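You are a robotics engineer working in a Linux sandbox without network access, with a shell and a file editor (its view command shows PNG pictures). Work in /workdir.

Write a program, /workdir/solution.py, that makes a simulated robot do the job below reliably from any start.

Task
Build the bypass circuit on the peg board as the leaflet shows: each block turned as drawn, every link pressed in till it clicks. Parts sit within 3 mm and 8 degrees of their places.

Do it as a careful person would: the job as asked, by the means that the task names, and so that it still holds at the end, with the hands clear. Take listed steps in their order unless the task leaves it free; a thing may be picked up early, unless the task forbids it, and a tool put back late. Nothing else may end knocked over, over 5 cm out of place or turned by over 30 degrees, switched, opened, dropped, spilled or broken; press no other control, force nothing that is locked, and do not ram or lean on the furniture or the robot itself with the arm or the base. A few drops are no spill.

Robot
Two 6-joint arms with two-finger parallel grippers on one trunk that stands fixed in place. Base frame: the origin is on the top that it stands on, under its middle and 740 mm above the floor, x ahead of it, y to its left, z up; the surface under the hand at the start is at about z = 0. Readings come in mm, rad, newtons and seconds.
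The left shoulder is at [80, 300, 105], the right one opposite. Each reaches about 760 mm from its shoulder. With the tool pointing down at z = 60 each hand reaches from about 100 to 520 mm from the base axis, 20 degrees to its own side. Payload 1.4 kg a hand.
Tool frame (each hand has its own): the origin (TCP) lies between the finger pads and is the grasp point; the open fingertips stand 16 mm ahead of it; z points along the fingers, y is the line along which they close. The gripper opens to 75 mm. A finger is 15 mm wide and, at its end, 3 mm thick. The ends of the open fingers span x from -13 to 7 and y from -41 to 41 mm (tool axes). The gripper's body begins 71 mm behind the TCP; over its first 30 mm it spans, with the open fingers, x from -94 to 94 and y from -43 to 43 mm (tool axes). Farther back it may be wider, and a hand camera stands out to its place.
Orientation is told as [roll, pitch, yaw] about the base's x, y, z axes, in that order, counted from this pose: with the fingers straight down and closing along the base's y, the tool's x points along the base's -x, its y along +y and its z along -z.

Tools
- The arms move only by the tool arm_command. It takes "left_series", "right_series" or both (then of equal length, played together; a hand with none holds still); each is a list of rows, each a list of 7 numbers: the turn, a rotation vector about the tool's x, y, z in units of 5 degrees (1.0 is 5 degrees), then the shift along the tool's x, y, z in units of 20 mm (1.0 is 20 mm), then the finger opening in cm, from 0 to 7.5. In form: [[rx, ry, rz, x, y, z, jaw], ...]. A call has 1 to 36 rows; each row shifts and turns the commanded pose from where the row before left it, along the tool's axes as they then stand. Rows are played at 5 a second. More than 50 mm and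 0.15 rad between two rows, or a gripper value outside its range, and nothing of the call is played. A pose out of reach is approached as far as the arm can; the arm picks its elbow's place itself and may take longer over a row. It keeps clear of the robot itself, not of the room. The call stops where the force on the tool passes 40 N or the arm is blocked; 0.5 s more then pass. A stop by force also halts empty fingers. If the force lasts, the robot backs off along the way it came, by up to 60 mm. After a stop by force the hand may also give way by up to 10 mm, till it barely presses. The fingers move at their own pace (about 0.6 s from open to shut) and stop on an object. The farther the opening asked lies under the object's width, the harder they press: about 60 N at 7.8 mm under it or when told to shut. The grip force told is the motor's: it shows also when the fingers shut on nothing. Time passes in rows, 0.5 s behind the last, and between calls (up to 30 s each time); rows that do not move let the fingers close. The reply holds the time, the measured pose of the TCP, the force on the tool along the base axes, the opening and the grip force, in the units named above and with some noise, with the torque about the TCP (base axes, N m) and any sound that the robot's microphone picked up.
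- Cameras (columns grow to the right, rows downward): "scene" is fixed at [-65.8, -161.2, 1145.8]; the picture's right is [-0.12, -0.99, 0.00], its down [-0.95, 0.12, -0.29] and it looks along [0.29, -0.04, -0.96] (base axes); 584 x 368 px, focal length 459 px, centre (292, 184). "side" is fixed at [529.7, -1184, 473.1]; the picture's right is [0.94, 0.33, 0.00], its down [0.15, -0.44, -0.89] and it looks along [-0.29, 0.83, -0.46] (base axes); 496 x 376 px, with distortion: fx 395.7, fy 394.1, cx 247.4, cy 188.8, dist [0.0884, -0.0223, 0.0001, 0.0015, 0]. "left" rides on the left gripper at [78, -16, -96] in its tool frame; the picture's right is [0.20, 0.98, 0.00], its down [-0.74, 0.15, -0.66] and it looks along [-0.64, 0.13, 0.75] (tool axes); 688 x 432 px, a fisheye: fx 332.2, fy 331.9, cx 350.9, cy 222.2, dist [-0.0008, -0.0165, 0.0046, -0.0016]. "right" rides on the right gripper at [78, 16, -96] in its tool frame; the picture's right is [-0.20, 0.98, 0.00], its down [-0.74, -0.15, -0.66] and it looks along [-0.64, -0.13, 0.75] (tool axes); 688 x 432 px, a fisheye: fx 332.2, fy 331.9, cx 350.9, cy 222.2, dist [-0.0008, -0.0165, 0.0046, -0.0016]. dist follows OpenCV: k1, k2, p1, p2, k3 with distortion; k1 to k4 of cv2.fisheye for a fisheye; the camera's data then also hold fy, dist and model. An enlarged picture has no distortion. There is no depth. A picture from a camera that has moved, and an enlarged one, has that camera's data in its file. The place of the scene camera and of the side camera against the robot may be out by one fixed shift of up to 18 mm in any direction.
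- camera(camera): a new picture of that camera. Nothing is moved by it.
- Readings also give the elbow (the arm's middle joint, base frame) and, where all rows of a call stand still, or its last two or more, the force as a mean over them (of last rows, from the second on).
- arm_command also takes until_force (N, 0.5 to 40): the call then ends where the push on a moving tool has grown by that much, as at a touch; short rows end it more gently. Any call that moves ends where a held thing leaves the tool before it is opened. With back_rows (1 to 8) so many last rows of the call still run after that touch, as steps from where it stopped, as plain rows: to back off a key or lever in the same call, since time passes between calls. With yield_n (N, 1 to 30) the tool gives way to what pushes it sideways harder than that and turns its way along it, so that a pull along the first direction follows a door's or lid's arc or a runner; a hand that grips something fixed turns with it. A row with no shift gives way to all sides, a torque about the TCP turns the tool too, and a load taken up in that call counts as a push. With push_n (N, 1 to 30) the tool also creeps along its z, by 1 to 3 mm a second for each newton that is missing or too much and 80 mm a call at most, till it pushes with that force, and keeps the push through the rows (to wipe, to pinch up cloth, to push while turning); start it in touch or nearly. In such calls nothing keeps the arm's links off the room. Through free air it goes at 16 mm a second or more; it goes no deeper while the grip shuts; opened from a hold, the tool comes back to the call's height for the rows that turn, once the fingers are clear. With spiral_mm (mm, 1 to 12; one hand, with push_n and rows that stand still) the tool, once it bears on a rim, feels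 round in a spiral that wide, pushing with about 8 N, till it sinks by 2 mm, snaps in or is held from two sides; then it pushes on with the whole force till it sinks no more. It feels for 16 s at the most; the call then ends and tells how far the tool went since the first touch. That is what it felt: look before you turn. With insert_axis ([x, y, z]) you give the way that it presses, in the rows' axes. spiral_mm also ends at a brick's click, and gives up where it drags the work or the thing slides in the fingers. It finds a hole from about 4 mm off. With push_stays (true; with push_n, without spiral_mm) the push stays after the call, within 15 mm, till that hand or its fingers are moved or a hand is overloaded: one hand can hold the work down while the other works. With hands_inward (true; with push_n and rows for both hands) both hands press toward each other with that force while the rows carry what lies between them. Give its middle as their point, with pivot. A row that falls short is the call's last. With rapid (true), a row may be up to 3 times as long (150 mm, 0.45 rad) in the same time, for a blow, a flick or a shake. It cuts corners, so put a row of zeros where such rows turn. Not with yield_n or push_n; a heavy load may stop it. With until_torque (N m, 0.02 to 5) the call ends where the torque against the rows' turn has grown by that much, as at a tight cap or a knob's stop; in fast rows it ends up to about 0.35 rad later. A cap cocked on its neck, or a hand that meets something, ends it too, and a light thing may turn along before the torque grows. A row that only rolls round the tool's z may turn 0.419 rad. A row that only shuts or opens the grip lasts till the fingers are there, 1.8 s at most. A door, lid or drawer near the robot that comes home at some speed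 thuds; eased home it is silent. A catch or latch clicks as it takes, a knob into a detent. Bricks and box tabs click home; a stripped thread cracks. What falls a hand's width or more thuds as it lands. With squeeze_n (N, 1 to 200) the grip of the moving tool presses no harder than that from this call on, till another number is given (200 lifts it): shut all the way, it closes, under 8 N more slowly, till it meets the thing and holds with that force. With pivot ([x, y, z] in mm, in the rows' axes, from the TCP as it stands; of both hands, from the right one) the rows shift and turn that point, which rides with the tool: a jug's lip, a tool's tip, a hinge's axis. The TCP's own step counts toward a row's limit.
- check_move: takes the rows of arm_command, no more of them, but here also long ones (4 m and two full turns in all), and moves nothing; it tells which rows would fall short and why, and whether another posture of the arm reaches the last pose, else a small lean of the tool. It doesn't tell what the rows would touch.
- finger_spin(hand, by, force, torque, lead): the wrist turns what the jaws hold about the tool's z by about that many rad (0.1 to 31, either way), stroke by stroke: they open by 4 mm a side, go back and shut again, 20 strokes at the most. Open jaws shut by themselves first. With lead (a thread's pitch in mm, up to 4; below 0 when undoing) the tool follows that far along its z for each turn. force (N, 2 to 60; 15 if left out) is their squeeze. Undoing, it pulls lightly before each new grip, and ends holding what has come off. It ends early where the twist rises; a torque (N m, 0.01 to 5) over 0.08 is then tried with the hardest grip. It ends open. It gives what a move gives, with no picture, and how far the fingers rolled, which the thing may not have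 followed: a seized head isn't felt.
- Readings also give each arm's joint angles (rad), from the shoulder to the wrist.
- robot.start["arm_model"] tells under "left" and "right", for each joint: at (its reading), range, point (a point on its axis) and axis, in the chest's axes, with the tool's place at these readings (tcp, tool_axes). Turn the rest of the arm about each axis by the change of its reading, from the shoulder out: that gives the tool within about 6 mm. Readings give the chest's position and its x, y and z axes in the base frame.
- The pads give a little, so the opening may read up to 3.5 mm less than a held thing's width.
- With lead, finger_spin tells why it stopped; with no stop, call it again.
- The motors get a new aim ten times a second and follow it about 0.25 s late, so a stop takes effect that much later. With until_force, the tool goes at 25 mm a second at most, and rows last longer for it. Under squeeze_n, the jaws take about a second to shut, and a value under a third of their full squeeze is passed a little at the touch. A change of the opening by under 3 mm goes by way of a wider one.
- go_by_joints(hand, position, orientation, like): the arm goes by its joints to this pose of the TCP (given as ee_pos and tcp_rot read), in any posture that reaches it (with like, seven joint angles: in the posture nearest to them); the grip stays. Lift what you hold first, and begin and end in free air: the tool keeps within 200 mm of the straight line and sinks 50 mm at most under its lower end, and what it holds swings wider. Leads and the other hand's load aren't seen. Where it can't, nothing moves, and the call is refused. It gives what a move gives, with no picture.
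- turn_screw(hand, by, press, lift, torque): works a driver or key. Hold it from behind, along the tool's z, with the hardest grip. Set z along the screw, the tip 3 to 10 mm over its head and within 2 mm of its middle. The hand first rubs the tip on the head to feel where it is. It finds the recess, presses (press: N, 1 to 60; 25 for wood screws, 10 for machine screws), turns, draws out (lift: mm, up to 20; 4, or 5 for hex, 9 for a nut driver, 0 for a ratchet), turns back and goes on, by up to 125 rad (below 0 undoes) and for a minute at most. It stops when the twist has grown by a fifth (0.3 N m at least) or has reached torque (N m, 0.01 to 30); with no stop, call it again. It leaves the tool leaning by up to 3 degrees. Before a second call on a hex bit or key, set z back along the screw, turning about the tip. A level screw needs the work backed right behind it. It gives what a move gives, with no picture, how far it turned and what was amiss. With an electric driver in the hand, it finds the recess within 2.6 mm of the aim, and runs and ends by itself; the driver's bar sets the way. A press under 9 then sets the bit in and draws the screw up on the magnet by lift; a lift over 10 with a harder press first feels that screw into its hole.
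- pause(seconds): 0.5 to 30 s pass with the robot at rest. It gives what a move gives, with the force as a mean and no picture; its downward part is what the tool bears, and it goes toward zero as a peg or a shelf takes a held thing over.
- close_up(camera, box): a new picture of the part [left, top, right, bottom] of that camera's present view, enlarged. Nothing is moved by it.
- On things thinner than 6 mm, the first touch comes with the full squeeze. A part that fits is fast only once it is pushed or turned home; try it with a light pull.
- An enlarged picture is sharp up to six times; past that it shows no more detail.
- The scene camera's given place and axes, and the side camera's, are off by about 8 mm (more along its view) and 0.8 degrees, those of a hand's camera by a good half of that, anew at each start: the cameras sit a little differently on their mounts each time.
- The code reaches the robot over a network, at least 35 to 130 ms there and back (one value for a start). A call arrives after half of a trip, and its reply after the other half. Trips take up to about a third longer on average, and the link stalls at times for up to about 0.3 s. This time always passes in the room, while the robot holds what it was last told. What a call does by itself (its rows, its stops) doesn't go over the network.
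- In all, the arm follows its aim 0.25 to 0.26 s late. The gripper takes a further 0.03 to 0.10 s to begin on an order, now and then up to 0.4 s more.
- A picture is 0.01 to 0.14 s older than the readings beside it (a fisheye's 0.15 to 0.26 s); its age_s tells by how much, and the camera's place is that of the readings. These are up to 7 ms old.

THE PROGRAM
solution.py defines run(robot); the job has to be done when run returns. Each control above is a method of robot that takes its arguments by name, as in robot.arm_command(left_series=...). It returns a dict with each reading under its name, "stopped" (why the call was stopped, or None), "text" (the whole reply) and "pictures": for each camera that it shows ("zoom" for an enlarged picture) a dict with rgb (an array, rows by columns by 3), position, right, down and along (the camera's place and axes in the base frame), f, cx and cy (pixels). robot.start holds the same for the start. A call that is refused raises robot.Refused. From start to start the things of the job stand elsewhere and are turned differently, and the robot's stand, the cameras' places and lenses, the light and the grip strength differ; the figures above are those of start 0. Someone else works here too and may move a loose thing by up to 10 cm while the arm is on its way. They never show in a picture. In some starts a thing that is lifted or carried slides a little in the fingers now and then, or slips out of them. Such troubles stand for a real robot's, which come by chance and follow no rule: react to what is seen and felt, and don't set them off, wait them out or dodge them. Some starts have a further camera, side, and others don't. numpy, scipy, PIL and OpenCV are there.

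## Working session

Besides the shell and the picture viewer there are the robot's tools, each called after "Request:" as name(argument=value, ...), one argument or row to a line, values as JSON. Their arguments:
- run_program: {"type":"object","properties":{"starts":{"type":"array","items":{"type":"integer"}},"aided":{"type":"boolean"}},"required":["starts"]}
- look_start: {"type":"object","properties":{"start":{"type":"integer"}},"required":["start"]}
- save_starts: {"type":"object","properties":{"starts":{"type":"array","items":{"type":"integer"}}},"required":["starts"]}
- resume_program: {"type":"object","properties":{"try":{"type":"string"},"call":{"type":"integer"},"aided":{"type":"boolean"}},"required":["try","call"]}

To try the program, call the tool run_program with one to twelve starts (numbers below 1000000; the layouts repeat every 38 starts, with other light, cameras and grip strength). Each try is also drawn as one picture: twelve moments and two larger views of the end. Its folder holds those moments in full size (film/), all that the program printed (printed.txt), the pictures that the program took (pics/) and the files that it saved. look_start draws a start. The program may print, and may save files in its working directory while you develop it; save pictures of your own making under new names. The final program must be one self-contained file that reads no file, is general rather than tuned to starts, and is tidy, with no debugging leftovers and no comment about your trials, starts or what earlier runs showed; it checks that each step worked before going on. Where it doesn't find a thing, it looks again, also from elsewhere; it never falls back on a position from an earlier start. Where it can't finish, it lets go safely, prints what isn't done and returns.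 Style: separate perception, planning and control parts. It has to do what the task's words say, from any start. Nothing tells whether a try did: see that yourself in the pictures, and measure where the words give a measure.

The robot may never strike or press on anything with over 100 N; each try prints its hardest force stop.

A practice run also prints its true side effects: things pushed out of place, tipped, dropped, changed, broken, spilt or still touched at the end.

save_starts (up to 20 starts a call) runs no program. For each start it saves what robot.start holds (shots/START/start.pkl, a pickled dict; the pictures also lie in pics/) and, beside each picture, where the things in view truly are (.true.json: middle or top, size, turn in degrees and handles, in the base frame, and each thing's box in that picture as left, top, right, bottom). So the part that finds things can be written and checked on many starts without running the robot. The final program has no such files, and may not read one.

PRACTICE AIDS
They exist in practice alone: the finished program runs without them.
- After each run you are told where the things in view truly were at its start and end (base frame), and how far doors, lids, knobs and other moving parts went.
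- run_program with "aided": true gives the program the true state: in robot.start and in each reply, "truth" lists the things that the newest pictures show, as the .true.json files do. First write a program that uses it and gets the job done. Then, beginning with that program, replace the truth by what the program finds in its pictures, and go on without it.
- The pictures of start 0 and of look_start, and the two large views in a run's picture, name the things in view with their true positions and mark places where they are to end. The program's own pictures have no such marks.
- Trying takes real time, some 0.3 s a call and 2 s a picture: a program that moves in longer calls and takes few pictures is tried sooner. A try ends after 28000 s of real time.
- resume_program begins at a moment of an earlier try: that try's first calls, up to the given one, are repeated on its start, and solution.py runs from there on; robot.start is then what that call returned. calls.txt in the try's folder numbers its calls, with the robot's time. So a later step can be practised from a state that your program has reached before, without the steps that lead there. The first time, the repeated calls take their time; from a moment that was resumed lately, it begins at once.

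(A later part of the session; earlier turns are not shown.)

```bash
cd /workdir/src; cat 35_layout.py 40_room.py
```

```text
# ======================================================================
# Perception: what stands where
# ======================================================================

WORKSPACE = np.array([-70.0, -900.0]), np.array([720.0, 740.0])
SCENE_DOUBT, HAND_DOUBT = 3.0, 0.5


def levelled(frame):
    return flat_pose(frame[0, 3], frame[1, 3], yaw_of(frame))


def locate(members, view, guess, ranges, deviation):
    """Fit a large thing that stands on the table within the ranges of x, y and yaw round a guess."""
    coarse = twist_grid(0, 0, (ranges[2] * DEG, 3 * DEG), (ranges[0], 5), (ranges[1], 5), 0)
    fine = twist_grid(0, 0, (3 * DEG, 0.75 * DEG), (14, 2), (14, 2), 0)
    return max((find_pose(members, view, rough, deviation, fine, best=1, reaches=(5, 3, 2, 1.5))
                for rough in search_poses(members, view, guess, coarse, 8, best=4, most=120)),
               key=lambda fit: fit.score)


def find_clutter(view, blockers):
    """Prisms over whatever is bigger than a part, unlike the table, and at its far side."""
    top = TopView(view, (560, WORKSPACE[0][1]), (760, WORKSPACE[1][1]), 0.0, blockers)
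    table = TopView(view, (400, -700), (600, 600), 0.0, blockers).usual
    tints = top.tints(table)
    strange = ((np.abs(tints[..., :2]).max(-1) > 0.2) | (tints[..., 2] < -0.7)) & top.shown
    strange = cv2.morphologyEx(strange.astype(np.uint8), cv2.MORPH_OPEN, np.ones((2, 2)))
    bodies = []
    for contour in cv2.findContours(strange, cv2.RETR_EXTERNAL, cv2.CHAIN_APPROX_SIMPLE)[0]:
        if cv2.contourArea(contour) * top.CELL ** 2 > 2700:
            columns, rows = cv2.approxPolyDP(cv2.convexHull(contour), 1.5, True)[:, 0].T
            foot = top.points[rows, columns]
            bodies.append(Body(Solid(np.vstack([foot, foot + (0, 0, 55)]), spacing=20.0), np.eye(4), 5.0))
    return bodies


def fit_fingers(view, tool, opening):
    """The tool's pose as its own camera sees it."""
    mount = inverse(tool) @ view[1]
    fit = fit_pose([(finger_silhouette(opening), inverse(mount))], view, view[1], spread(0.35, 0.35, 3.5, 3.5),
                   reaches=(8, 5, 3, 1.5, 0.8, 0.6))
    into_camera = adjoint(inverse(mount))
    return replace(fit, pose=fit.pose @ inverse(mount), information=into_camera.T @ fit.information @ into_camera)


def fit_load(wide, close, tool, opening, kind, held, is_measured):
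    """The pose in the tool's frame of a held part, from a wide and a close view, or None.

    Edges behind the part can mimic its own, so it counts as slid or swung only where that fits clearly better.
    """
    members, fingers = [(kind.shape, held)], gripper_blockers(tool, opening, 0.7)
    expected = spread(0.1, 0.1, 0.1, 0.1) if is_measured else np.array([0.8 * DEG, 1.2 * DEG, 0.8 * DEG, 2.5, 0.5, 2.5])
    reaches = (0.6,) if is_measured else (3.0, 1.5, 0.8, 0.6)
    fit = fit_pose(members, close, tool, expected, fingers, reaches)
    free = np.array([1.5 * DEG, 8 * DEG, 1.5 * DEG, 6, 0.6, 5])
    twists = twist_grid(0, (36 * DEG, 6 * DEG), 0, (14, 2), 0, (8, 2))
    moved = max((fit_pose(members, close, tool, free, fingers, (2.0, 1.2, 0.8, 0.6), start)
                 for start in [tool, *search_poses(members, wide, tool, twists, 3, fingers)]), key=lambda fit: fit.score)
    if moved.support > fit.support + 0.1 and moved.score > fit.score:
        fit = moved
    return inverse(tool) @ fit.pose @ held if fit.support > 0.5 else None


class Layout:
    """What is known of the table: the fixed things, the loose parts, the filled slots and what has been seen."""

    def __init__(self, calibration):
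        self.calibration = calibration
        self.rack = self.leaflet = None
        self.clutter, self.loose, self.filled = [], [], []
        self.lost = []            # parts that may turn up again, and then keep their history
        self.cells = np.mgrid[-30:680:20, WORKSPACE[0][1] + 10:WORKSPACE[1][1]:20].reshape(2, -1).T
        self.cell_doubts = np.full(len(self.cells), np.inf)   # of the best view of each cell of the table

    @property
    def board(self):
        return self.calibration.board()

    def missing(self):
        """How many parts of each kind are not yet on the board."""
        return collections.Counter(slot.kind for slot in SLOTS if slot not in self.filled)

    def uncovered(self):
        """The filled slots that no link lies on."""
        links = [(slot.x, slot.y) for slot in self.filled if slot.kind.is_link]
        return [slot for slot in self.filled
                if slot.kind.is_link or all(math.dist((slot.x, slot.y), link) > BLOCK_WIDTH for link in links)]

    def board_members(self):
        pegs = [(PEG, shift(slot.x, slot.y, BOARD_SIZE[2]))
                for slot in SLOTS if not slot.kind.is_link and slot not in self.filled]
        return [(PLATE, np.eye(4)), *pegs, *((slot.kind.shape, slot.pose) for slot in self.filled)]

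    def plates(self):
        tabs = [Body(TAB, self.board @ shift(0, side * (BOARD_SIZE[1] / 2 + 11), 0)) for side in (-1, 1)]
        rack = [] if self.rack is None else [Body(RACK.covers[0], self.rack)]
        return [Body(PLATE.covers[0], self.board), *tabs, *rack, *ARM_PLATES]

    def fittings(self):
        """The free pegs and the parts in place."""
        return [Body(shape.covers[0], self.board @ frame) for shape, frame in self.board_members()[1:]]

    def furniture(self):
        return MAST + self.clutter + ([] if self.leaflet is None else [Body(LEAFLET_STAND, self.leaflet, 6.0)])

    def fixed_bodies(self):
        return self.plates() + self.fittings() + self.furniture()

    def near(self, point, radius):
        """Which cells of the table lie round a point."""
        return np.linalg.norm(self.cells - point[:2], axis=1) < radius

    def open_table(self):
        """The cells round the board that have been seen, where a part may be set down if nothing lies there."""
        return self.cells[np.isfinite(self.cell_doubts) & self.near(self.board[:3, 3], 360)
                          & (np.abs(self.cells[:, 0] - 310) < 210)]

    def unseen(self, doubt):
        """The cells where a part could lie within reach, and that have not been seen so closely."""
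        within_reach = np.any([self.near(arm_base(side), 680) for side in SIDES.values()], 0)
        cells = self.cells[(self.cell_doubts > doubt) & within_reach & self.near(self.board[:3, 3], 680)]
        feet = [Body(ARM_PLATES[0].solid, plate.pose) for plate in ARM_PLATES]
        return cells[~hidden(np.insert(cells, 2, 2.0, 1), np.array([320.0, 0.0, 1e5]), self.furniture() + feet)]

    def see_fixed_things(self, view, robot):
        """Find the rack, the leaflet and the clutter in the scene camera's view."""
        rack = locate([(RACK, np.eye(4))], view, shift(330, -100, 0), (130, 620, 9), spread(0.1, 2, 10, 0.1))
        leaflet = locate([(LEAFLET, np.eye(4))], view, shift(540, 0, 0), (90, 520, 12), spread(0.7, 2, 10, 2))
        self.rack = levelled(rack.pose) if rack.support > 0.5 else None
        self.leaflet = levelled(leaflet.pose) if leaflet.support > 0.5 else None
        self.clutter = []
        self.clutter = find_clutter(view, robot + self.furniture())

    def fit_board(self, view, robot, doubt):
        """The board in a hand's view, given the deviations of a twist of the camera."""
        camera, members, guess = view[1], self.board_members(), self.board
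        screens = robot + [part.body for part in self.loose if part.doubt < 10]
        swing = 2.2 * math.hypot(doubt[:2].max(), doubt[3:5].max() / pose_gap(camera, guess)[0])
        if swing > 1.5 * DEG:
            twists = twist_grid(*[(swing, 1.5 * DEG)] * 2, (2.2 * doubt[2], 2.5 * DEG), 0, 0, (min(2.2 * doubt[5], 32), 8))
            seen = inverse(camera) @ guess
            rough = find_pose([(shape, seen @ frame) for shape, frame in members], view, camera,
                              2 * doubt + spread(0.5, 0.5, 2, 2), twists, 8, screens, 5, (8, 5, 3, 1.5, 1))
            guess = rough.pose @ seen
        return fit_pose(members, view, guess, spread(0.7, 0.7, 2, 2), screens, (3, 2, 1, 0.8))

    def sits(self, view, robot, board, slot):
        """Whether the slot's part shows in its place, turned as drawn; None if this view can't tell."""
        others = [Body(other.kind.shape.covers[0], board @ other.pose) for other in self.filled if other is not slot]
        place = board @ slot.pose
        turns = attitudes(slot.kind, tipped=False)
        fit = max((fit_pose([(slot.kind.shape, np.eye(4))], view, place @ pose(rotation), spread(2, 3, 1.5, 1.5),
                            robot + others) for rotation in turns), key=lambda fit: fit.score)
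        if share_in_view(slot.kind, fit, view) < 0.45:
            return None
        distance, angle = pose_gap(place, fit.pose)
        return bool(fit.support > 0.55 and distance < 2.5 and angle < 6 * DEG)

    def see_rack(self, view, robot):
        """Bring the rack's place up to date from a hand's view."""
        if self.rack is not None:
            fit = fit_pose([(RACK, np.eye(4))], view, self.rack, spread(0.2, 1.0, 4, 1), robot, (6, 3, 1.5, 1))
            if fit.count > 60 and fit.support > 0.55:
                self.rack = levelled(fit.pose)

    def see_parts(self, view, robot, low, high, doubt):
        """Bring the loose parts in a region up to date; gives those seen."""
        screens = robot + self.furniture() + self.fittings()
        top = TopView(view, low, high, 16.0, screens)
        in_view = [part for part in self.loose if np.all((low < part.centre[:2]) & (part.centre[:2] < high))
                   and shows(view, apply(part.pose, part.kind.bounds.points), screens).mean() > 0.4]
        seen = []
        for fresh in find_parts(view, top, self.missing(), in_view, self.plates() + self.fittings(),
                                screens + self.plates()):
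            known = [part for part in self.loose + self.lost if part.kind is fresh.kind and part not in seen
                     and np.linalg.norm(part.centre - fresh.centre) < 30]
            part = min(known, key=lambda part: np.linalg.norm(part.centre - fresh.centre), default=fresh)
            part.pose, part.doubt, part.score = fresh.pose, doubt, fresh.score
            seen.append(part)
        unseen = [part for part in self.loose if part not in seen]
        self.loose, self.lost = seen + unseen, [part for part in self.lost if part not in seen]
        for part in unseen:
            if top.share_shown(part.centre) > 0.97 or any(part.overlaps(other) for other in seen):
                self.forget(part)
        self.cell_doubts = np.minimum(self.cell_doubts, np.where(top.shows_clearly(self.cells), doubt, np.inf))
        return seen

    def forget(self, part):
        """Give up a part's place; the table round it has to be seen anew."""
        if part in self.loose:
            self.loose.remove(part)
            self.lost.append(part)
        self.cell_doubts[self.near(part.centre, 130 if part.score > 110 else 30)] = np.inf


# ======================================================================
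# Planning: room for the arms, and paths
# ======================================================================

ARM_PIECES = [  # the index of the joint frame that carries the piece, and the piece
    (0, coarse_box((-36, -36, -105), (36, 36, 0))),
    (1, coarse_box((-36, -42, -36), (36, 42, 306))),
    (2, coarse_box((-42, -45, -42), (80, 45, 92))),
    (2, coarse_box((60, -38, 26), (278, 38, 94))),
    (3, coarse_box((-45, -42, -108), (52, 42, 34))),
    (5, coarse_box((-34, -34, -70), (34, 34, 34))),
    (6, coarse_box((-96, -44, -101), (9, 44, -62))),
]
CAMERA_CASE = box((-12, -12, -22), (12, 12, 2), spacing=8.0)
CAMERA_STALK = coarse_box((0, -24, -125), (80, 24, -100))
KEEP_OUT = [((84, -22, -128), 65), ((-36, 0, -68), 119), ((-23, 0, 19), 103)]   # spheres that bar the upper arm's axis
FINGER_BODIES = {side: [Solid(piece.corners, spacing=3.0 + 5 * index) for index, piece in enumerate(pieces)]
                 + [box((-95, min(side, 26 * side), -71), (7, max(side, 26 * side), -42), spacing=10.0)]
                 for side, pieces in FINGER_PIECES.items()}


def hand_bodies(side, tool, opening):
    bodies = [Body(piece, tool @ shift(0, finger * opening / 2, 0), margin)
              for finger, pieces in FINGER_BODIES.items() for piece, margin in zip(pieces, (0.0, 1.0, 3.0))]
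    return bodies + [Body(CAMERA_CASE, tool @ MOUNTS[side], 3.0), Body(CAMERA_STALK, tool, 3.0)]


def arm_bodies(side, joints, opening):
    """All of an arm, from its foot to its fingers."""
    frames = joint_frames(side, joints)
    return [Body(piece, frames[index], 4.0) for index, piece in ARM_PIECES] + hand_bodies(side, frames[-1], opening)


class Room:
    """What stands in an arm's way, above a floor."""

    def __init__(self, bodies, floor=-np.inf):
        self.bodies, self.floor = bodies, floor
        self.centres = np.array([apply(body.pose, body.solid.centre) for body in bodies])
        self.reaches = np.array([body.solid.radius + body.margin for body in bodies])
        self.planes = [body.solid.planes @ inverse(body.pose) - [0, 0, 0, body.margin] for body in bodies]

    def clearance(self, movers, enough=10.0):
        """The least gap between the movers and the room, margins taken off, or `enough`."""
        def gap(points, planes):
            return (points @ planes[:, :3].T + planes[:, 3]).max(-1).min()

        least = enough
        for mover in movers:
            centre, reach = apply(mover.pose, mover.solid.centre), mover.solid.radius + mover.margin
            if centre[2] - reach - self.floor < least:
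                least = min(least, apply(mover.pose, mover.solid.corners)[:, 2].min() - mover.margin - self.floor)
            for index in np.flatnonzero(np.linalg.norm(self.centres - centre, axis=1) - self.reaches - reach < least):
                if gap(centre, self.planes[index]) - reach < least:
                    body = self.bodies[index]
                    corners = apply(inverse(mover.pose) @ body.pose, body.solid.corners)
                    least = min(least, gap(corners, mover.solid.planes) - body.margin - mover.margin,
                                gap(apply(mover.pose, mover.solid.hull_points), self.planes[index]) - mover.margin)
        return least


@dataclass
class Posture:
    """What decides an arm's outline, apart from its joint angles."""
    side: int
    offsets: np.ndarray
    opening: float = 75.0
    load: Body = None         # a held part, in the tool's frame

    def joints_for(self, tool, spare=0.06):
        """Joint angles that put the tool there and keep off the joints' ends, or None."""
        joints = solve_joints(self.side, tool)
        return joints if joints is not None and self.allows(joints, spare) else None

    def limited(self, joints, spare=0.045):
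        """The nearest joint angles that keep off the joints' ends, where the arm would stop."""
        low, high = joint_limits(self.side) + self.offsets
        return np.clip(joints, low + spare, high - spare)

    def allows(self, joints, spare):
        low, high = joint_limits(self.side)
        if np.any(joints - self.offsets < low + spare) or np.any(joints - self.offsets > high - spare):
            return False
        _, ahead, _, pitch, _, _ = to_cylinder(joints)
        if SHOULDER_OFFSET + ahead - WRIST_LINK * math.sin(pitch) < 70 + 100 * spare:
            return False
        if ahead > 330:
            return True
        frames = joint_frames(self.side, joints - self.offsets)
        centres = apply(inverse(frames[1]) @ frames[-1], [np.multiply(centre, (1, self.side, 1)) for centre, _ in KEEP_OUT])
        centres[:, 2] -= np.clip(centres[:, 2], 0, UPPER_ARM)
        return np.all(np.linalg.norm(centres, axis=1) > [radius + 50 * spare for _, radius in KEEP_OUT])

    def clearance(self, room, joints, enough=10.0):
        bodies = arm_bodies(self.side, joints, self.opening)[2:]
        if self.load:
            bodies.append(Body(self.load.solid, forward(self.side, joints) @ self.load.pose))
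        return room.clearance(bodies, enough)


def line_path(posture, start, end, step):
    """Joint angles that take the tool straight from one pose to another, or None."""
    path = [posture.joints_for(tool, -0.1) for tool in poses_between(start, end, step, step / 200)]
    return None if any(joints is None for joints in path) else [posture.limited(joints, 0.01) for joints in path]


def sweep(posture, start, end):
    """Joint angles between two postures, with the wrist kept level as it swings round the arm's foot."""
    a, b = to_cylinder(start), to_cylinder(end)
    heading, ahead, up, pitch, swing, roll = np.abs(b - a)
    length = math.hypot(heading * (max(a[1], b[1]) + 120) + 170 * swing, ahead + 240 * pitch, up) + 45 * roll
    count = int(max(length / 28, math.hypot(heading + roll, pitch, swing) / 0.11)) + 1
    return [posture.limited(from_cylinder(*(a + (b - a) * share))) for share in np.arange(1, count + 1) / count]


def raised(joints, height, inward=0.0, upright=0.0):
    """A posture with the wrist higher, nearer by a share and the hand straighter by a share."""
    heading, ahead, up, pitch, swing, roll = to_cylinder(joints)
    up = min(up + height, 400.0)
    ahead = min(ahead + inward * (230 - ahead), math.sqrt(505 ** 2 - up ** 2))
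    return from_cylinder(heading, ahead, up, pitch * (1 - upright), swing * (1 - upright), roll)


def find_path(posture, room, start, end, wanted=12.0):
    """A free way between two postures, as low as may be, or None."""
    ends = [(to_cylinder(joints), posture.clearance(room, joints, wanted)) for joints in (start, end)]

    def is_free(joints):
        need = min(wanted, *(gap - 1.5 + 0.12 * np.abs((to_cylinder(joints) - place) * [300, 1, 1, 200, 200, 60]).max()
                             for place, gap in ends))
        return posture.allows(joints, -0.1) and posture.clearance(room, joints, need) >= need

    random = np.random.default_rng(0)
    detours = [[]] + [[raised(joints, height, inward, inward) for joints in (start, end)]
                      for inward in (0.0, 0.4, 1.0) for height in (12, 25, 45, 80, 130)]
    detours += [[raised(joints, *random.random(3) * [180, 1, 1]) + random.normal(0, [0.25, 0, 0, 0, 0, 0.6])
                 for joints in (start, end)] for _ in range(60)]
    for stops in detours:
        legs = [sweep(posture, a, b) for a, b in zip([start] + stops, stops + [end])]
        path = [joints for leg in legs for joints in leg + leg[-1:]][:-1]
        if all(map(is_free, path[::5] + path)):
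            return path
    return None


def viewpoints(posture, room, target, distances, clearance):
    """Postures (cost, joint angles) in which the hand's camera has the target in front of the fingers."""
    found = []
    for distance, tilt, heading in itertools.product(distances, (0, -18, 18, 34), np.arange(16) * np.pi / 8):
        axes = rot_z(heading) @ rot_y(-tilt * DEG) @ DOWN
        sight = axes @ unit(np.array([-0.45, 0.1 * posture.side, 0.89]))
        eye = target - distance * sight
        joints = posture.joints_for(pose(axes, eye - axes @ MOUNTS[posture.side][:3, 3]), 0.12)
        if joints is not None and posture.clearance(room, joints, clearance) >= clearance \
                and not hidden((target - 40 * sight)[None], eye, room.bodies)[0]:
            found.append((distance / 60 + abs(tilt) / 25, joints))
    return found
```

```bash
cd /workdir/src; cat 45_grasps.py 50_planner.py
```

```text
# ======================================================================
# Planning: grasps and handovers
# ======================================================================

@dataclass(eq=False)
class Grasp:
    pose: np.ndarray          # of the tool, in the part's frame
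    axis: int                 # the part's axis along which the fingers close
    width: float
    cost: float = 0.0
    entry: np.ndarray = None  # the tool's pose before the fingers close, which may turn the part
    span: float = None        # the width that the part shows to the fingers then
    is_measured: bool = False

    def __post_init__(self):
        if self.entry is None:
            self.entry, self.span = self.pose, self.width


def grasps(kind, part_pose):
    """The ways to pinch a part from above, the best first."""
    down = -part_pose[2, :3]
    widths = kind.size - [0, 0, kind.is_link * PIN_LENGTH]
    found = []
    for axis, sign in itertools.product(range(3), (1, -1)):
        if abs(down[axis]) > np.sin(28 * DEG):
            continue
        closing = sign * np.eye(3)[axis]
        ahead = unit(down - down[axis] * np.eye(3)[axis])
        across = np.cross(closing, ahead)
        half_depth, half_length = np.abs([ahead, across]) @ widths / 2
        slides = (0, -3, 3) if half_length < 10 else (0,) if kind.is_link and axis == 2 else (0, -8, 8)
        for lean, overlap, slide in itertools.product((0, -14, 14, -28, 26, -38, -46), (1.0, 0.6), slides):
            axes = np.stack([across, closing, ahead], 1) @ rot_y(lean * DEG)
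            lowest = max(ahead @ axes @ [x, 0, FINGERTIP] for x in (-7, 6))
            pad = across @ axes @ [-2, 0, 10]
            depth = overlap * min(2 * half_depth - 2.8, 13.0) - half_depth
            position = kind.centre + (depth - lowest) * ahead + (slide - pad) * across
            found.append(Grasp(pose(axes, position), axis, widths[axis],
                               (lean / 20) ** 2 + 5 * (1 - overlap) + 1.5 * bool(slide)))
    return sorted(found, key=lambda grasp: grasp.cost)


def skewed(kind, grasp):
    """Variants of a grasp that meet the part at an angle and turn it square as the fingers close."""
    if kind.is_link and grasp.axis == 0:
        return
    closing = grasp.pose[:3, 1]
    along = unit(np.eye(3)[np.argmax(np.abs(grasp.pose[:3, 2]))])
    for yaw, roll in itertools.product((0, -15, 15, -30, 30), (0, -20, 20) if kind.is_link else (0,)):
        if yaw or roll:
            rotation = turn(along * yaw * DEG) @ turn(np.cross(closing, along) * roll * DEG)
            entry = pose(rotation, kind.centre - rotation @ kind.centre) @ grasp.pose
            span = grasp.width + 30 * math.sin(abs(yaw) * DEG) + 12 * math.sin(abs(roll) * DEG)
            yield replace(grasp, entry=entry, span=span, cost=grasp.cost + (abs(yaw) + abs(roll)) / 10)


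MEETING_TURNS = Rotation.random(1500, random_state=0).as_matrix()
MEETING_GAP, MEETING_RUN = 9.0, 45.0


def hands_fit(giver, given, taker, taken):
    """The room that two hands leave each other on one part, in the handover and on their ways out."""
    least = 10.0
    for give, take, back, forth in ((0, 1, 0, 0), (0, 1, 0, 12), (1, 0, 0, 0), (1, 0, 12, 0)):
        a = hand_bodies(giver, given.pose @ shift(0, 0, -back), given.width + 2 * MEETING_GAP * give)
        b = hand_bodies(taker, taken.pose @ shift(0, 0, -forth), taken.width + 2 * MEETING_GAP * take)
        least = min(Room(a).clearance(b, least), Room(b).clearance(a, least))
    return least


def find_meeting(giver, given, taker, taken, room):
    """A pose in the air at which one arm can take a part from the other, or None."""
    options = []
    for position, rotation in itertools.product(((260, 0, 140), (330, 0, 140), (280, 0, 200)), MEETING_TURNS):
        place = pose(rotation, position)
        tools = place @ given.pose, place @ taken.pose
        if max(tool[2, 2] for tool in tools) > 0.2 or (tools[0][1, 2] - tools[1][1, 2]) * giver.side > 0:
            continue
        joints = [posture.joints_for(tool @ shift(0, 0, -back), 0.12)
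                  for posture, tool in zip((giver, taker), tools) for back in (0, MEETING_RUN)]
        if all(angles is not None for angles in joints):
            options.append((position[2] / 100 + np.abs(np.array(joints)[:, 3:]).max(), place, joints))
    for _, place, joints in sorted(options, key=lambda option: option[0])[:40]:
        giving, taking = arm_bodies(giver.side, joints[0], 75), arm_bodies(taker.side, joints[2], 75)
        apart = min(Room(a).clearance(b[:6], 25) for a, b in ((giving, taking), (taking, giving)))
        if apart >= 25 and all(posture.clearance(room, angles, 15) >= 15
                               for posture, angles in zip((giver, giver, taker, taker), joints)):
            return place
    return None


# ======================================================================
# Planning: which part goes where, by which hand
# ======================================================================

HOVER = 35.0
SPOT = Solid([(46 * np.cos(a), 46 * np.sin(a), z) for a in np.arange(12) * np.pi / 6 for z in (1, 20)], spacing=12.0)


def parked(side):
    return np.array([2.3 * side, 0.1, 1.6, 1.44, 0.0, 0.0])


def looking_width(grasp):
    """An opening at which the camera sees the whole part between the fingers."""
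    return min(75.0, grasp.span + 44)


@dataclass(frozen=True)
class Care:
    """How much room a grasp has to leave."""
    gap: float                # between the open finger and the part
    clearance: float          # to everything else
    skews: bool = False
    spares_loose_parts: bool = True


CARES = [Care(6.0, 1.5), Care(4.0, -0.5), Care(4.0, -0.5, True), Care(4.0, -4.0, True, False)]


@dataclass
class Delivery:
    """Where a held part goes: into a slot, onto the table, or to the other hand."""
    target: np.ndarray
    cost: float
    slot: Slot = None
    taken: Grasp = None


@dataclass
class Plan:
    part: Part
    side: int
    grasp: Grasp
    care: Care
    hover: np.ndarray         # joint angles above the grasp
    cost: float


def resting(kind, part_pose):
    """The part laid squarely on the table at the origin, the same side up."""
    up = part_pose[2, :3]
    axis = np.argmax(np.abs(up))
    rotation = turn_onto(np.sign(up[axis]) * np.eye(3)[axis], np.array([0.0, 0.0, 1.0]))
    if up[axis] < 0 and axis == 2:
        rotation = rot_x(np.pi)
    centred = pose(rotation, -rotation @ kind.centre)
    return lifted(centred, -apply(centred, kind.bounds.corners)[:, 2].min())


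class Planner:
    """Plans the next move of one part toward the open slots of its kind."""

    def __init__(self, layout, part, slots, joints, care):
        self.layout, self.part, self.kind, self.joints, self.care = layout, part, part.kind, joints, care
        self.others = [other.body for other in layout.loose if other is not part]
        self.slots = [slot for slot in slots if slot.kind is part.kind and self.is_free(layout.board @ slot.pose, -2.0)]
        self.postures = {side: Posture(side, layout.calibration.offsets(side)) for side in joints}
        self.rooms = {side: Room(layout.fixed_bodies() + self.others * care.spares_loose_parts
                                 + arm_bodies(-side, parked(-side), 75), floor=-3.0) for side in joints}
        self.upright_grasps = [grasp for grasp in grasps(part.kind, np.eye(4)) if grasp.cost < 2.0]
        self.into_slot = functools.cache(self._into_slot)

    def is_free(self, part_pose, clearance, bodies=()):
        bodies = [*bodies, *self.others]
        return not bodies or Room(bodies).clearance([Body(self.kind.bounds, part_pose)], clearance) >= clearance

    def access(self, side, part_pose, grasp, picking=False):
        """The cost and the hover posture of picking along the fingers or of placing from above, or None."""
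        posture, tool = self.postures[side], part_pose @ (grasp.entry if picking else grasp.pose)
        low = posture.joints_for(tool)
        high = None if low is None else posture.joints_for(backed(tool, HOVER) if picking else lifted(tool, HOVER))
        if high is None:
            return None
        opening = (grasp.span if picking else grasp.width) + 2 * self.care.gap
        gap = replace(posture, opening=opening).clearance(self.rooms[side], low, 5.0)
        if gap < self.care.clearance or replace(posture, opening=looking_width(grasp)).clearance(
                self.rooms[side], high, 5.0) < self.care.clearance + 2:
            return None
        return 0.6 * (5.0 - gap) + 0.3 * abs(low[5]) + 1.5 * max(0.0, 0.9 - high[2]), high

    def _into_slot(self, side, grasp):
        """The best way to seat the part as it is held, or None."""
        if self.kind.is_link and grasp.axis != 1:
            return None
        options = []
        for slot, yaw in itertools.product(self.slots, np.arange(0, 6, self.kind.period)):
            target = self.layout.board @ slot.pose @ pose(rot_z(yaw))
            if access := self.access(side, target, grasp):
                options.append(Delivery(target, access[0], slot))
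        return min(options, key=lambda option: option.cost, default=None)

    def spots(self, near):
        """Free places on the table, those first that are near a point and the board."""
        places = self.layout.open_table()
        order = np.argsort(np.linalg.norm(places - near[:2], axis=1)
                           + 1.5 * np.linalg.norm(places - self.layout.board[:2, 3], axis=1))
        room = Room(self.layout.fixed_bodies() + self.others)
        return (place for place in places[order] if room.clearance([Body(SPOT, shift(*place, 0))], 1.0) >= 1.0)

    def onto_table(self, side, grasp, rest, onward):
        """A free place where the part can be set down in this rest, or None.

        With `onward`, a hand must be able to seat it from there.
        """
        if (rest @ grasp.pose)[2, 2] > -0.7:
            return None
        seating = [(other, next_grasp) for next_grasp in self.upright_grasps * onward for other in self.postures
                   if self.into_slot(other, next_grasp)]
        if onward and not seating:
            return None
        middle = np.array([330.0, 200.0 * side])
        for place in self.spots(self.part.centre if onward else middle):
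            options = []
            for yaw in np.arange(12) * np.pi / 6:
                target = flat_pose(*place, yaw) @ rest
                if self.postures[side].joints_for(lifted(target @ grasp.pose, HOVER + 20), 0.15) is None:
                    continue
                costs = [next_grasp.cost for other, next_grasp in seating if self.postures[other].joints_for(
                    lifted(target @ next_grasp.pose, HOVER + 20), 0.25) is not None]
                if costs or not onward:
                    options.append((min(costs, default=0.0), yaw, target))
            for _, _, target in sorted(options, key=lambda option: option[:2]):
                if self.access(side, target, grasp) and (
                        not onward or any(self.access(other, target, next_grasp, True) for other, next_grasp in seating)):
                    return Delivery(target, 8.0)
        return None

    def to_other_hand(self, side, grasp):
        """A handover after which the other hand can stand the part upright, or None."""
        takes = [taken for taken in self.upright_grasps if taken.axis != grasp.axis
                 and (not self.kind.is_link or 0 in (taken.axis, grasp.axis))]
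        room = Room(self.layout.fixed_bodies(), floor=25.0)
        for taken in sorted(takes, key=lambda taken: taken.cost + 3 * (self.into_slot(-side, taken) is None)):
            if hands_fit(side, grasp, -side, taken) > 1.5:
                meeting = find_meeting(self.postures[side], grasp, self.postures[-side], taken, room)
                if meeting is not None:
                    return Delivery(meeting, 8.0, taken=taken)
        return None

    def ways(self):
        """The kinds of delivery as functions of side and grasp, the best first."""
        rest, upright = resting(self.kind, self.part.pose), resting(self.kind, np.eye(4))
        relay = functools.partial(self.onto_table, rest=upright, onward=True)
        aside = [functools.partial(self.onto_table, rest=attitude, onward=False) for attitude in (upright, rest)]
        if self.part.pose[2, 2] > 0.8:
            return [self.into_slot, relay, aside[0]]
        return [self.into_slot, relay, aside[0], self.to_other_hand, aside[1]]

    def delivery(self, side, grasp, may_hand_over):
        """What to do with the part as it is now held, or None."""
        ways = [way for way in self.ways() if may_hand_over or way != self.to_other_hand]
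        return next(filter(None, (way(side, grasp) for way in ways)), None)

    def plan(self, direct_only=False):
        """The grasp that leads to the best delivery, or None."""
        picks, options = [], grasps(self.kind, self.part.pose)
        if self.care.skews:
            options = [variant for grasp in options for variant in skewed(self.kind, grasp)]
        for grasp in options:
            for side in self.postures:
                if direct_only and picks and grasp.cost > 2.0:
                    continue
                if access := self.access(side, self.part.pose, grasp, True):
                    travel = np.abs(access[1] - self.joints[side]).max()
                    gaps = [pose_gap(miss, self.part.pose @ grasp.entry) for miss in self.part.misses]
                    cost = (grasp.cost + access[0] + 0.8 * min(travel, 1.5)
                            + 3 * sum(distance < 12 and angle < 10 * DEG for distance, angle in gaps))
                    picks.append(Plan(self.part, side, grasp, self.care, access[1], cost))
        picks.sort(key=lambda pick: pick.cost)
        direct = [replace(pick, cost=pick.cost + delivery.cost) for pick in picks[:40]
                  if (delivery := self.into_slot(pick.side, pick.grasp))]
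        best = min(direct, key=lambda pick: pick.cost, default=None)
        if direct_only or (best and best.cost < picks[0].cost + 8):
            return best
        for way in self.ways()[1:]:
            for pick in picks[:40 if way == self.to_other_hand else 6]:
                if way(pick.side, pick.grasp):
                    return replace(pick, cost=pick.cost + 8)
        return best
```

```bash
cd /workdir/src; cat 20_vision.py 22_detect.py
```

```text
# ======================================================================
# Perception: pictures and the fitting of shapes to their edges
# ======================================================================

class Picture:
    """A camera picture with its lens model."""

    def __init__(self, data):
        self.rgb = data["rgb"]
        self.height, self.width = self.rgb.shape[:2]
        self.focal = np.array([data["f"], data.get("fy", data["f"])])
        self.centre = np.array([data["cx"], data["cy"]]) - 0.5
        self.fisheye = data["dist"] if data.get("model") == "fisheye" else None
        u, _, vt = np.linalg.svd(np.stack([data["right"], data["down"], data["along"]], 1))
        self.told = pose(u @ vt, data["position"])
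        self.smooth = cv2.GaussianBlur(self.rgb.astype(np.float32), (0, 0), 0.7)
        self.edge_maps = functools.cache(self._edge_maps)

    def project(self, points):
        """Pixels of points given in the camera's frame."""
        if self.fisheye is None:
            return points[..., :2] / np.maximum(points[..., 2:], 1e-3) * self.focal + self.centre
        radius = np.linalg.norm(points[..., :2], axis=-1, keepdims=True) + 1e-9
        angle = np.minimum(np.arctan2(radius, points[..., 2:]), 1.5)
        bent = angle * np.polyval([*self.fisheye[::-1], 1.0], angle * angle)
        return points[..., :2] * bent / radius * self.focal + self.centre

    def contains(self, pixels, border=3):
        inside = np.all((pixels > border) & (pixels < [self.width - 1 - border, self.height - 1 - border]), -1)
        if self.fisheye is not None:
            inside &= np.linalg.norm((pixels - self.centre) / self.focal, axis=-1) < 1.0
        return inside

    def sample(self, pixels):
        grid = pixels.astype(np.float32)
        return cv2.remap(self.smooth, grid[..., 0], grid[..., 1], cv2.INTER_LINEAR, borderMode=cv2.BORDER_REPLICATE)

    def edge_offsets(self, pixels, normals, signs, reach, keep=4):
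        """The strongest edges across each pixel: offsets along the normal, and strengths."""
        steps = np.arange(-reach - 2, reach + 3)
        line = pixels[:, None] + steps[:, None] * normals[:, None]
        along = normals[:, None, ::-1] * [1, -1]
        profile = sum(self.sample(line + s * along) for s in (-1.5, 0, 1.5)) / 3
        slope = (profile[:, 2:] - profile[:, :-2]) / 2
        bright = slope.mean(-1)
        tint = np.linalg.norm(slope - bright[..., None], axis=-1)
        strength = np.where(signs[:, None] == 0, np.hypot(bright, 1.5 * tint), np.maximum(bright * signs[:, None], 0))
        left, middle, right = strength[:, :-2], strength[:, 1:-1], strength[:, 2:]
        peaks = np.where((middle > left) & (middle >= right), middle, 0)
        offsets = steps[2:-2] + 0.5 * (left - right) / np.minimum(left - 2 * middle + right, -1e-6)
        best = np.argsort(-peaks, 1)[:, :keep]
        return np.take_along_axis(offsets, best, 1), np.take_along_axis(peaks, best, 1)

    def _edge_maps(self, blur):
        """Edge evidence for eight directions of the normal, spread over `blur` pixels."""
        gx, gy = (cv2.Sobel(self.smooth, cv2.CV_32F, *order, scale=1 / 8) for order in ((1, 0), (0, 1)))
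        xx, xy, yy = (cv2.transform(a * b, np.ones((1, 3))) for a, b in ((gx, gx), (gx, gy), (gy, gy)))
        slopes = [np.sqrt(np.abs(math.cos(a) ** 2 * xx + math.sin(2 * a) * xy + math.sin(a) ** 2 * yy))
                  for a in np.arange(8) * np.pi / 8]
        maps = []
        for index, across in enumerate(slopes):
            evidence = np.clip(cv2.GaussianBlur(across - 1.5 * slopes[index - 4], (0, 0), 1.0) / 5, 0, 1)
            evidence = cv2.dilate(evidence, np.ones((2 * int(blur / 2) + 1,) * 2, np.uint8))
            maps.append(cv2.GaussianBlur(evidence, (0, 0), blur / 2))
        return np.array(maps)


def stitched(whole, tiles, scale):
    """One sharp picture, `scale` times the size of the whole one, from enlarged tiles of it."""
    rgb = cv2.resize(whole["rgb"], None, fx=scale, fy=scale, interpolation=cv2.INTER_CUBIC)
    lens = {key: whole[key] * scale for key in ("f", "cx", "cy")}
    for tile in tiles:
        zoom = lens["f"] / tile["f"]
        warp = np.array([[zoom, 0, lens["cx"] - 0.5 - zoom * (tile["cx"] - 0.5)],
                         [0, zoom, lens["cy"] - 0.5 - zoom * (tile["cy"] - 0.5)]])
        covered = cv2.warpAffine(np.ones(tile["rgb"].shape[:2], np.uint8), warp, rgb.shape[1::-1], flags=cv2.INTER_NEAREST)
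        rgb[covered > 0] = cv2.warpAffine(tile["rgb"], warp, rgb.shape[1::-1], flags=cv2.INTER_CUBIC,
                                          borderMode=cv2.BORDER_REPLICATE)[covered > 0]
    return Picture({**whole, **lens, "fy": lens["f"], "rgb": rgb})


@dataclass
class Fit:
    pose: np.ndarray          # of the fitted group, in the frame of the view
    information: np.ndarray   # 6 x 6, on a twist in the group's own frame
    support: float            # share of the visible outline that lies on an edge
    firmness: float           # the same share for the edges of the worst supported direction
    count: int                # number of visible outline points
    score: float              # outline points on an edge less those off one, less the strain on the prior

    @property
    def covariance(self):
        return np.linalg.inv(self.information + np.diag(spread(30, 30, 100, 100) ** -2))


def visible_outline(members, blockers, group, camera):
    """Outline of the members (shape, pose in the group) in the group's frame.

    The blocking bodies stand in the same frame as the group and the camera.
    """
    eye = apply(inverse(group), camera[:3, 3])
    found = []
    for index, (shape, frame) in enumerate(members):
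        points, tangents, signs = shape.outline(apply(inverse(frame), eye))
        found.append((apply(frame, points), tangents @ frame[:3, :3].T, signs, np.full(len(signs), index)))
    points, tangents, signs, owners = map(np.concatenate, zip(*found))
    shown = ~hidden(apply(group, points), camera[:3, 3], blockers)
    for index, (shape, frame) in enumerate(members):
        others = shown & (owners != index)
        shown[others] = ~hidden(points[others], eye, [Body(solid, frame, -0.05) for solid in shape.covers])
    return points[shown], tangents[shown], signs[shown]


def image_normals(picture, seen, points, tangents):
    """Pixels of outline points and the unit normals to the left of their tangents."""
    pixels = picture.project(apply(seen, points))
    along = unit(picture.project(apply(seen, points + 0.05 * tangents)) - pixels)
    return pixels, along[..., ::-1] * [1, -1]


def fit_pose(members, view, guess, deviation, blockers=(), reaches=(3.0, 1.5, 0.8), start=None):
    """Fit a rigid group of shapes to the edges in a view (picture, camera pose).

    The guess with its deviation (of a twist in the group's frame) is the prior.
    Edges are sought within each of the reaches (mm) in turn.
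    """
    picture, camera = view
    prior = np.diag(1 / np.square(deviation))
    group = guess if start is None else start
    for reach in reaches:
        points, tangents, signs = visible_outline(members, blockers, group, camera)
        seen = inverse(camera) @ group
        pixels, normals = image_normals(picture, seen, points, tangents)
        inside = picture.contains(pixels)
        if inside.sum() < 8:
            return Fit(guess, np.zeros((6, 6)), 0.0, 0.0, 0, 0.0)
        points, pixels, normals, signs = points[inside], pixels[inside], normals[inside], signs[inside]
        motion = np.stack([np.sum((picture.project(apply(seen, points + 0.01 * axis)) - pixels) * normals, 1) / 0.01
                           for axis in np.eye(3)], 1)
        rows, scales = np.hstack([np.cross(points, motion), motion]), np.linalg.norm(motion, axis=1)
        window = np.maximum(reach * scales, 2.0)
        offsets, strengths = picture.edge_offsets(pixels, normals, signs, int(np.ceil(window.max())))
        strengths = np.where(np.abs(offsets) <= window[:, None], strengths, 0)
        trust = np.clip((strengths - 1.2) / 5, 0, 1) * np.sqrt(strengths / (strengths.max(1, keepdims=True) + 1e-6))
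        noise = np.hypot(0.45, 0.1 * scales)
        away = pose_twist(inverse(guess) @ group)
        step = np.zeros(6)
        for narrowing in (0.6, 0.45, 0.33, 0.25, 0.2, 0.2):
            width = np.hypot(noise, narrowing * reach * scales)
            errors = offsets - (rows @ step)[:, None]
            weights = trust * np.exp(-0.5 * (errors / width[:, None]) ** 2)
            chosen = np.arange(len(rows)), weights.argmax(1)
            weight = weights[chosen] / (6 * width ** 2)
            information = rows.T @ (rows * weight[:, None])
            step = np.linalg.solve(information + prior, rows.T @ (weight * offsets[chosen]) - prior @ away)
        group = group @ twist_pose(step)
    closeness = (np.exp(-(errors / (2 * width[:, None])) ** 4) * np.clip(strengths - 1.2, 0, 1)).max(1)
    strain = (away + step) @ prior @ (away + step)
    firmness = np.linalg.eigvals(np.linalg.solve(normals.T @ normals + np.eye(2), normals.T * closeness @ normals))
    return Fit(group, information, closeness.mean(), firmness.real.min(), len(rows),
               np.sum(2 * closeness - 1) - 1.5 * strain)


def search_poses(members, view, guess, twists, blur, blockers=(), best=4, most=250):
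    """The best distinct poses among the guess moved by each of the twists."""
    picture, camera = view
    points, tangents, _ = visible_outline(members, blockers, guess, camera)
    seen = inverse(camera) @ guess
    inside = np.flatnonzero(picture.contains(picture.project(apply(seen, points))))
    if len(inside) < 10:
        return [guess]
    picked = inside[np.linspace(0, len(inside) - 1, min(most, len(inside))).astype(int)]
    points, tangents = points[picked], tangents[picked]
    maps = picture.edge_maps(blur)
    scores, probes = [], []
    for chunk in np.array_split(twists, len(twists) // 1000 + 1):
        turns = turn(chunk[:, :3]).transpose(0, 2, 1)
        pixels, normals = image_normals(picture, seen, points @ turns + chunk[:, None, 3:], tangents @ turns)
        bins = np.round(np.arctan2(normals[..., 1], normals[..., 0]) * 8 / np.pi).astype(int) % 8
        cells = np.clip(np.round(pixels), 0, [picture.width - 1, picture.height - 1]).astype(int)
        scores.append(np.where(picture.contains(pixels), maps[bins, cells[..., 1], cells[..., 0]], 0.15).mean(1))
        probes.append(pixels[:, ::max(1, len(points) // 8)])
    scores, probes = np.concatenate(scores), np.concatenate(probes)
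    found = []
    for _ in range(best):
        top = scores.argmax()
        found.append(guess @ twist_pose(twists[top]))
        scores[np.linalg.norm(probes - probes[top], axis=-1).max(1) < 2 * blur] = -1
    return found


def twist_grid(*axes):
    """All twists on a grid; each axis is 0 or (half range, step)."""
    values = [[0.0] if not axis else np.arange(-int(axis[0] / axis[1]), int(axis[0] / axis[1]) + 1) * axis[1]
              for axis in axes]
    return np.stack(np.meshgrid(*values, indexing="ij"), -1).reshape(-1, 6)


def find_pose(members, view, guess, deviation, twists, blur=4, blockers=(), best=2, reaches=(3.0, 1.5, 0.8)):
    """Search among the twists of a guess, fit the most promising ones, and keep the best fit."""
    return max((fit_pose(members, view, guess, deviation, blockers, reaches, start)
                for start in search_poses(members, view, guess, twists, blur, blockers, best)),
               key=lambda fit: fit.score)


# ======================================================================
# Perception: finding loose parts
# ======================================================================

LEANING_COST = 10.0       # on the score of a fit that doesn't rest flat


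class TopView:
    """A picture laid flat on a level plane, with rows along x and columns along y."""
    CELL = 2.0

    def __init__(self, view, low, high, height, blockers):
        picture, camera = view
        x, y = np.meshgrid(*(np.arange(a, b, self.CELL) for a, b in zip(low, high)), indexing="ij")
        self.points = np.dstack([x, y, np.full_like(x, height)])
        pixels = [picture.project(apply(inverse(camera), self.points + (dx, dy, 0)))
                  for dx in (-0.5, 0.5) for dy in (-0.5, 0.5)]
        rgb = np.mean([picture.sample(grid) for grid in pixels], 0)
        sight = camera[:3, 3] - self.points
        self.shown = picture.contains(pixels[0]) & (unit(sight)[..., 2] > 0.4)
        self.shown &= np.linalg.norm(sight, axis=-1) < 1.3 * picture.focal[0]
        self.shown[self.shown] = ~hidden(self.points[self.shown], camera[:3, 3], blockers)
        rgb[~self.shown] = self.usual = np.median(rgb[self.shown], 0) if self.shown.any() else np.ones(3)
        self.rgb = rgb

    def share_shown(self, point, radius=40.0):
        near = np.linalg.norm(self.points[..., :2] - point[:2], axis=-1) < radius
        return self.shown[near].sum() * self.CELL ** 2 / (np.pi * radius ** 2)

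    def shows_clearly(self, places):
        """Which places (x, y) show with room for a part round them."""
        clear = cv2.erode(self.shown.astype(np.uint8), np.ones((25, 25)), borderValue=0)
        index = np.round((places - self.points[0, 0, :2]) / self.CELL).astype(int)
        return clear[tuple(np.clip(index, 0, np.subtract(clear.shape, 1)).T)] > 0

    def tints(self, background):
        """Colours against a background, in the terms of Kind.colour."""
        logs = np.log((self.rgb + 2) / (background + 2))
        return np.dstack([logs[..., 0] - logs[..., 1], logs[..., 2] - logs[..., 1], logs.mean(-1)])

    def local_tints(self):
        return self.tints(cv2.medianBlur(self.rgb.round().astype(np.uint8), 45).astype(np.float32))

    def likeness(self, kind):
        """About 1 where the colour is the kind's, and 0 on the background."""
        weights = np.array([1.0, 1.0, 0.35])
        colour, tints = kind.colour * weights, self.local_tints * weights
        share = tints @ colour / (colour @ colour)
        stray = np.linalg.norm(tints - share[..., None] * colour, axis=-1) / (0.12 + 0.2 * np.linalg.norm(colour))
        return (np.clip(1.5 * share - 0.4, 0, 1.3) * np.exp(-stray ** 2) * self.shown).astype(np.float32)

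    def patches(self, kind, most):
        """Patches of the kind's colour and size that stand out on both sides and at an end: their middles and yaws."""
        likeness = self.likeness(kind)
        x, y = np.mgrid[-22:23, -22:23] * self.CELL
        yaws = np.arange(0, 180 if kind.is_link else 90, 10) * DEG
        responses = []
        for yaw in yaws:
            along, across = x * np.cos(yaw) + y * np.sin(yaw), y * np.cos(yaw) - x * np.sin(yaw)
            gap = np.maximum(np.abs(along) - kind.size[0] / 2, np.abs(across) - kind.size[1] / 2)
            rim, end = (gap > 3) & (gap < 10), np.abs(across) < kind.size[1] / 2
            zones = [gap < -1] + [rim & ~end & (across * side > 0) for side in (-1, 1)]
            zones += [rim & end & (along * side > 0) for side in (-1, 1)]
            inside, left, right, front, back = (cv2.filter2D(likeness, -1, zone / zone.sum()) for zone in zones)
            responses.append(inside - np.maximum(np.maximum(left, right), np.minimum(front, back)))
        response, found = np.max(responses, 0), []
        while len(found) < most and response.max() > 0.2:
            cell = np.unravel_index(response.argmax(), response.shape)
            found.append((self.points[cell], yaws[np.argmax([layer[cell] for layer in responses])]))
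            response[np.linalg.norm(self.points - self.points[cell], axis=-1) < 0.45 * kind.size[:2].sum()] = 0
        return found


@dataclass(eq=False)
class Part:
    kind: Kind
    pose: np.ndarray
    doubt: float = 0.0        # how far off its place may be
    score: float = 0.0        # of the fit that found it
    attempts: int = 0         # how often it has been gone for
    misses: list = field(default_factory=list)   # poses of the tool at which a grasp failed

    @property
    def centre(self):
        return apply(self.pose, self.kind.centre)

    @property
    def body(self):
        return Body(self.kind.bounds, self.pose, self.doubt)

    def overlaps(self, other):
        core = self.kind.centre + np.outer(np.linspace(-0.4, 0.4, 9), (self.kind.size[0], 0, 0))
        inside = apply(inverse(other.pose) @ self.pose, core) - other.kind.centre
        return bool(np.any(np.all(np.abs(inside) < other.kind.size / 2 + (0, 2, 0), 1)))


def floor_heights(point, reach, supports):
    """The heights of the surfaces on which something near this point could rest."""
    x, y = np.mgrid[-1:1:7j, -1:1:7j].reshape(2, -1) * reach
    probes = np.stack([point[0] + x, point[1] + y, np.zeros_like(x)], 1)
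    heights = np.zeros(len(probes))
    for body in supports:
        top = round(apply(body.pose, body.solid.corners)[:, 2].max())
        heights = np.maximum(heights, top * hidden(probes, np.array([*point[:2], 1e4]), [body]))
    return np.unique(heights)


def attitudes(kind, tipped):
    """The ways a part can rest, as turns of the upright part."""
    if kind.is_link:
        return [rot_x(quarter * np.pi / 2) for quarter in ((1, 2, 3) if tipped else (0,))]
    quarters = [rot_z(angle) for angle in np.arange(0, kind.period - 0.1, np.pi / 2)]
    if not tipped:
        return quarters
    return [rot_x(np.pi)] + [rot_z(facing * np.pi / 2) @ rot_x(np.pi / 2) @ spin
                             for facing in range(4) for spin in quarters]


def identify(view, kind, point, yaw, rotations, supports, blockers):
    """The best fit of a kind to a patch of its colour, over some attitudes and the heights it could rest at."""
    eye = view[1][:3, 3]
    floors = floor_heights(point, kind.size[0] / 2, supports)
    rests = [(floor, spread(1.2, 10, 10, 1.5), 0.0) for floor in floors]
    rests += [((low + high) / 2 - 3, spread(10, 10, 10, 4), LEANING_COST) for low, high in zip(floors, floors[1:])]
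    twists = twist_grid(0, 0, (10 * DEG, 5 * DEG), (8, 2), (8, 2), 0)
    fits = []
    for rotation, (floor, deviation, cost) in itertools.product(rotations, rests):
        resting = pose(rotation, -rotation @ kind.centre)
        height = floor - apply(resting, kind.bounds.corners)[:, 2].min()
        middle = eye + (point - eye) * (eye[2] - height - 0.3 * kind.size[2]) / (eye[2] - point[2])
        fit = find_pose([(kind.shape, resting)], view, flat_pose(*middle[:2], yaw, height), deviation, twists,
                        blockers=blockers, best=1)
        fits.append(replace(fit, pose=fit.pose @ resting, score=fit.score - cost))
    return max(fits, key=lambda fit: fit.score)


def squared(part_pose):
    """A part's rotation, tipped by the least that puts it flat on a face."""
    axis = np.argmax(np.abs(part_pose[2, :3]))
    return turn_onto(np.sign(part_pose[2, axis]) * part_pose[:3, axis], np.eye(3)[2]) @ part_pose[:3, :3]


def track(view, part, supports, blockers):
    """Fit a part near the place and in the attitude that it is known to have."""
    place = shift(*part.centre)
    attitude = inverse(place) @ part.pose
    twists = twist_grid(0, 0, (10 * DEG, 5 * DEG), (14, 2), (14, 2), (3, 3))
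    fit = find_pose([(part.kind.shape, attitude)], view, place, spread(3, 10, 10, 3), twists, blockers=blockers)
    top = fit.pose[:3, 3] + (0, 0, 0.3 * part.kind.size[2])
    fit = replace(fit, pose=fit.pose @ attitude, score=fit.score - LEANING_COST)
    return max(fit, identify(view, part.kind, top, 0.0, [squared(fit.pose)], supports, blockers),
               key=lambda fit: fit.score)


def recognise(view, kind, point, yaw, supports, blockers):
    """Fit a kind to a patch of its colour: upright or, where that is in doubt, tipped over."""
    fit = identify(view, kind, point, yaw, attitudes(kind, False), supports, blockers)
    if fit.firmness > 0.3 if kind.is_link else fit.support < 0.7:
        tipped = identify(view, kind, point, yaw, attitudes(kind, True), supports, blockers)
        if tipped.score > fit.score and (kind.is_link or tipped.support > 0.8):
            return tipped
    return fit


def shows(view, points, blockers):
    """Which points are in a view, unhidden, and near enough for a pixel to the millimetre."""
    picture, camera = view
    seen = apply(inverse(camera), points)
    return (picture.contains(picture.project(seen)) & (np.linalg.norm(seen, axis=1) < 1.3 * picture.focal[0])
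            & ~hidden(points, camera[:3, 3], blockers))


def share_in_view(kind, fit, view):
    """How much of a fitted part's outline is neither hidden nor outside the picture."""
    return fit.count / len(kind.shape.outline(apply(inverse(fit.pose), view[1][:3, 3]))[0])


def find_parts(view, top, wanted, known, supports, blockers):
    """The parts in a top view; `wanted` tells how many of each kind there may be, `known` lists likely ones."""
    fits = [(part.kind, track(view, part, supports, blockers)) for part in known]
    for kind, count in wanted.items():
        fresh = (recognise(view, kind, point, yaw, supports, blockers) for point, yaw in top.patches(kind, count + 12))
        fits += [(kind, fit) for fit in fresh if fit.score * fit.firmness > (60 if kind is WHITE_LINK else 35)
                 and share_in_view(kind, fit, view) > 0.55]
    ground = Room(supports)
    candidates = [Part(kind, fit.pose, score=fit.score) for kind, fit in fits
                  if fit.support > 0.6 and fit.firmness > 0.38 and fit.score > 55
                  and (not kind.is_link or ground.clearance([Body(kind.shape.covers[0], fit.pose)]) > -4)]
    found = []
    for part in sorted(candidates, key=lambda part: -part.score):
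        if not any(part.overlaps(other) or other.overlaps(part) for other in found):
            found.append(part)
    return found
```

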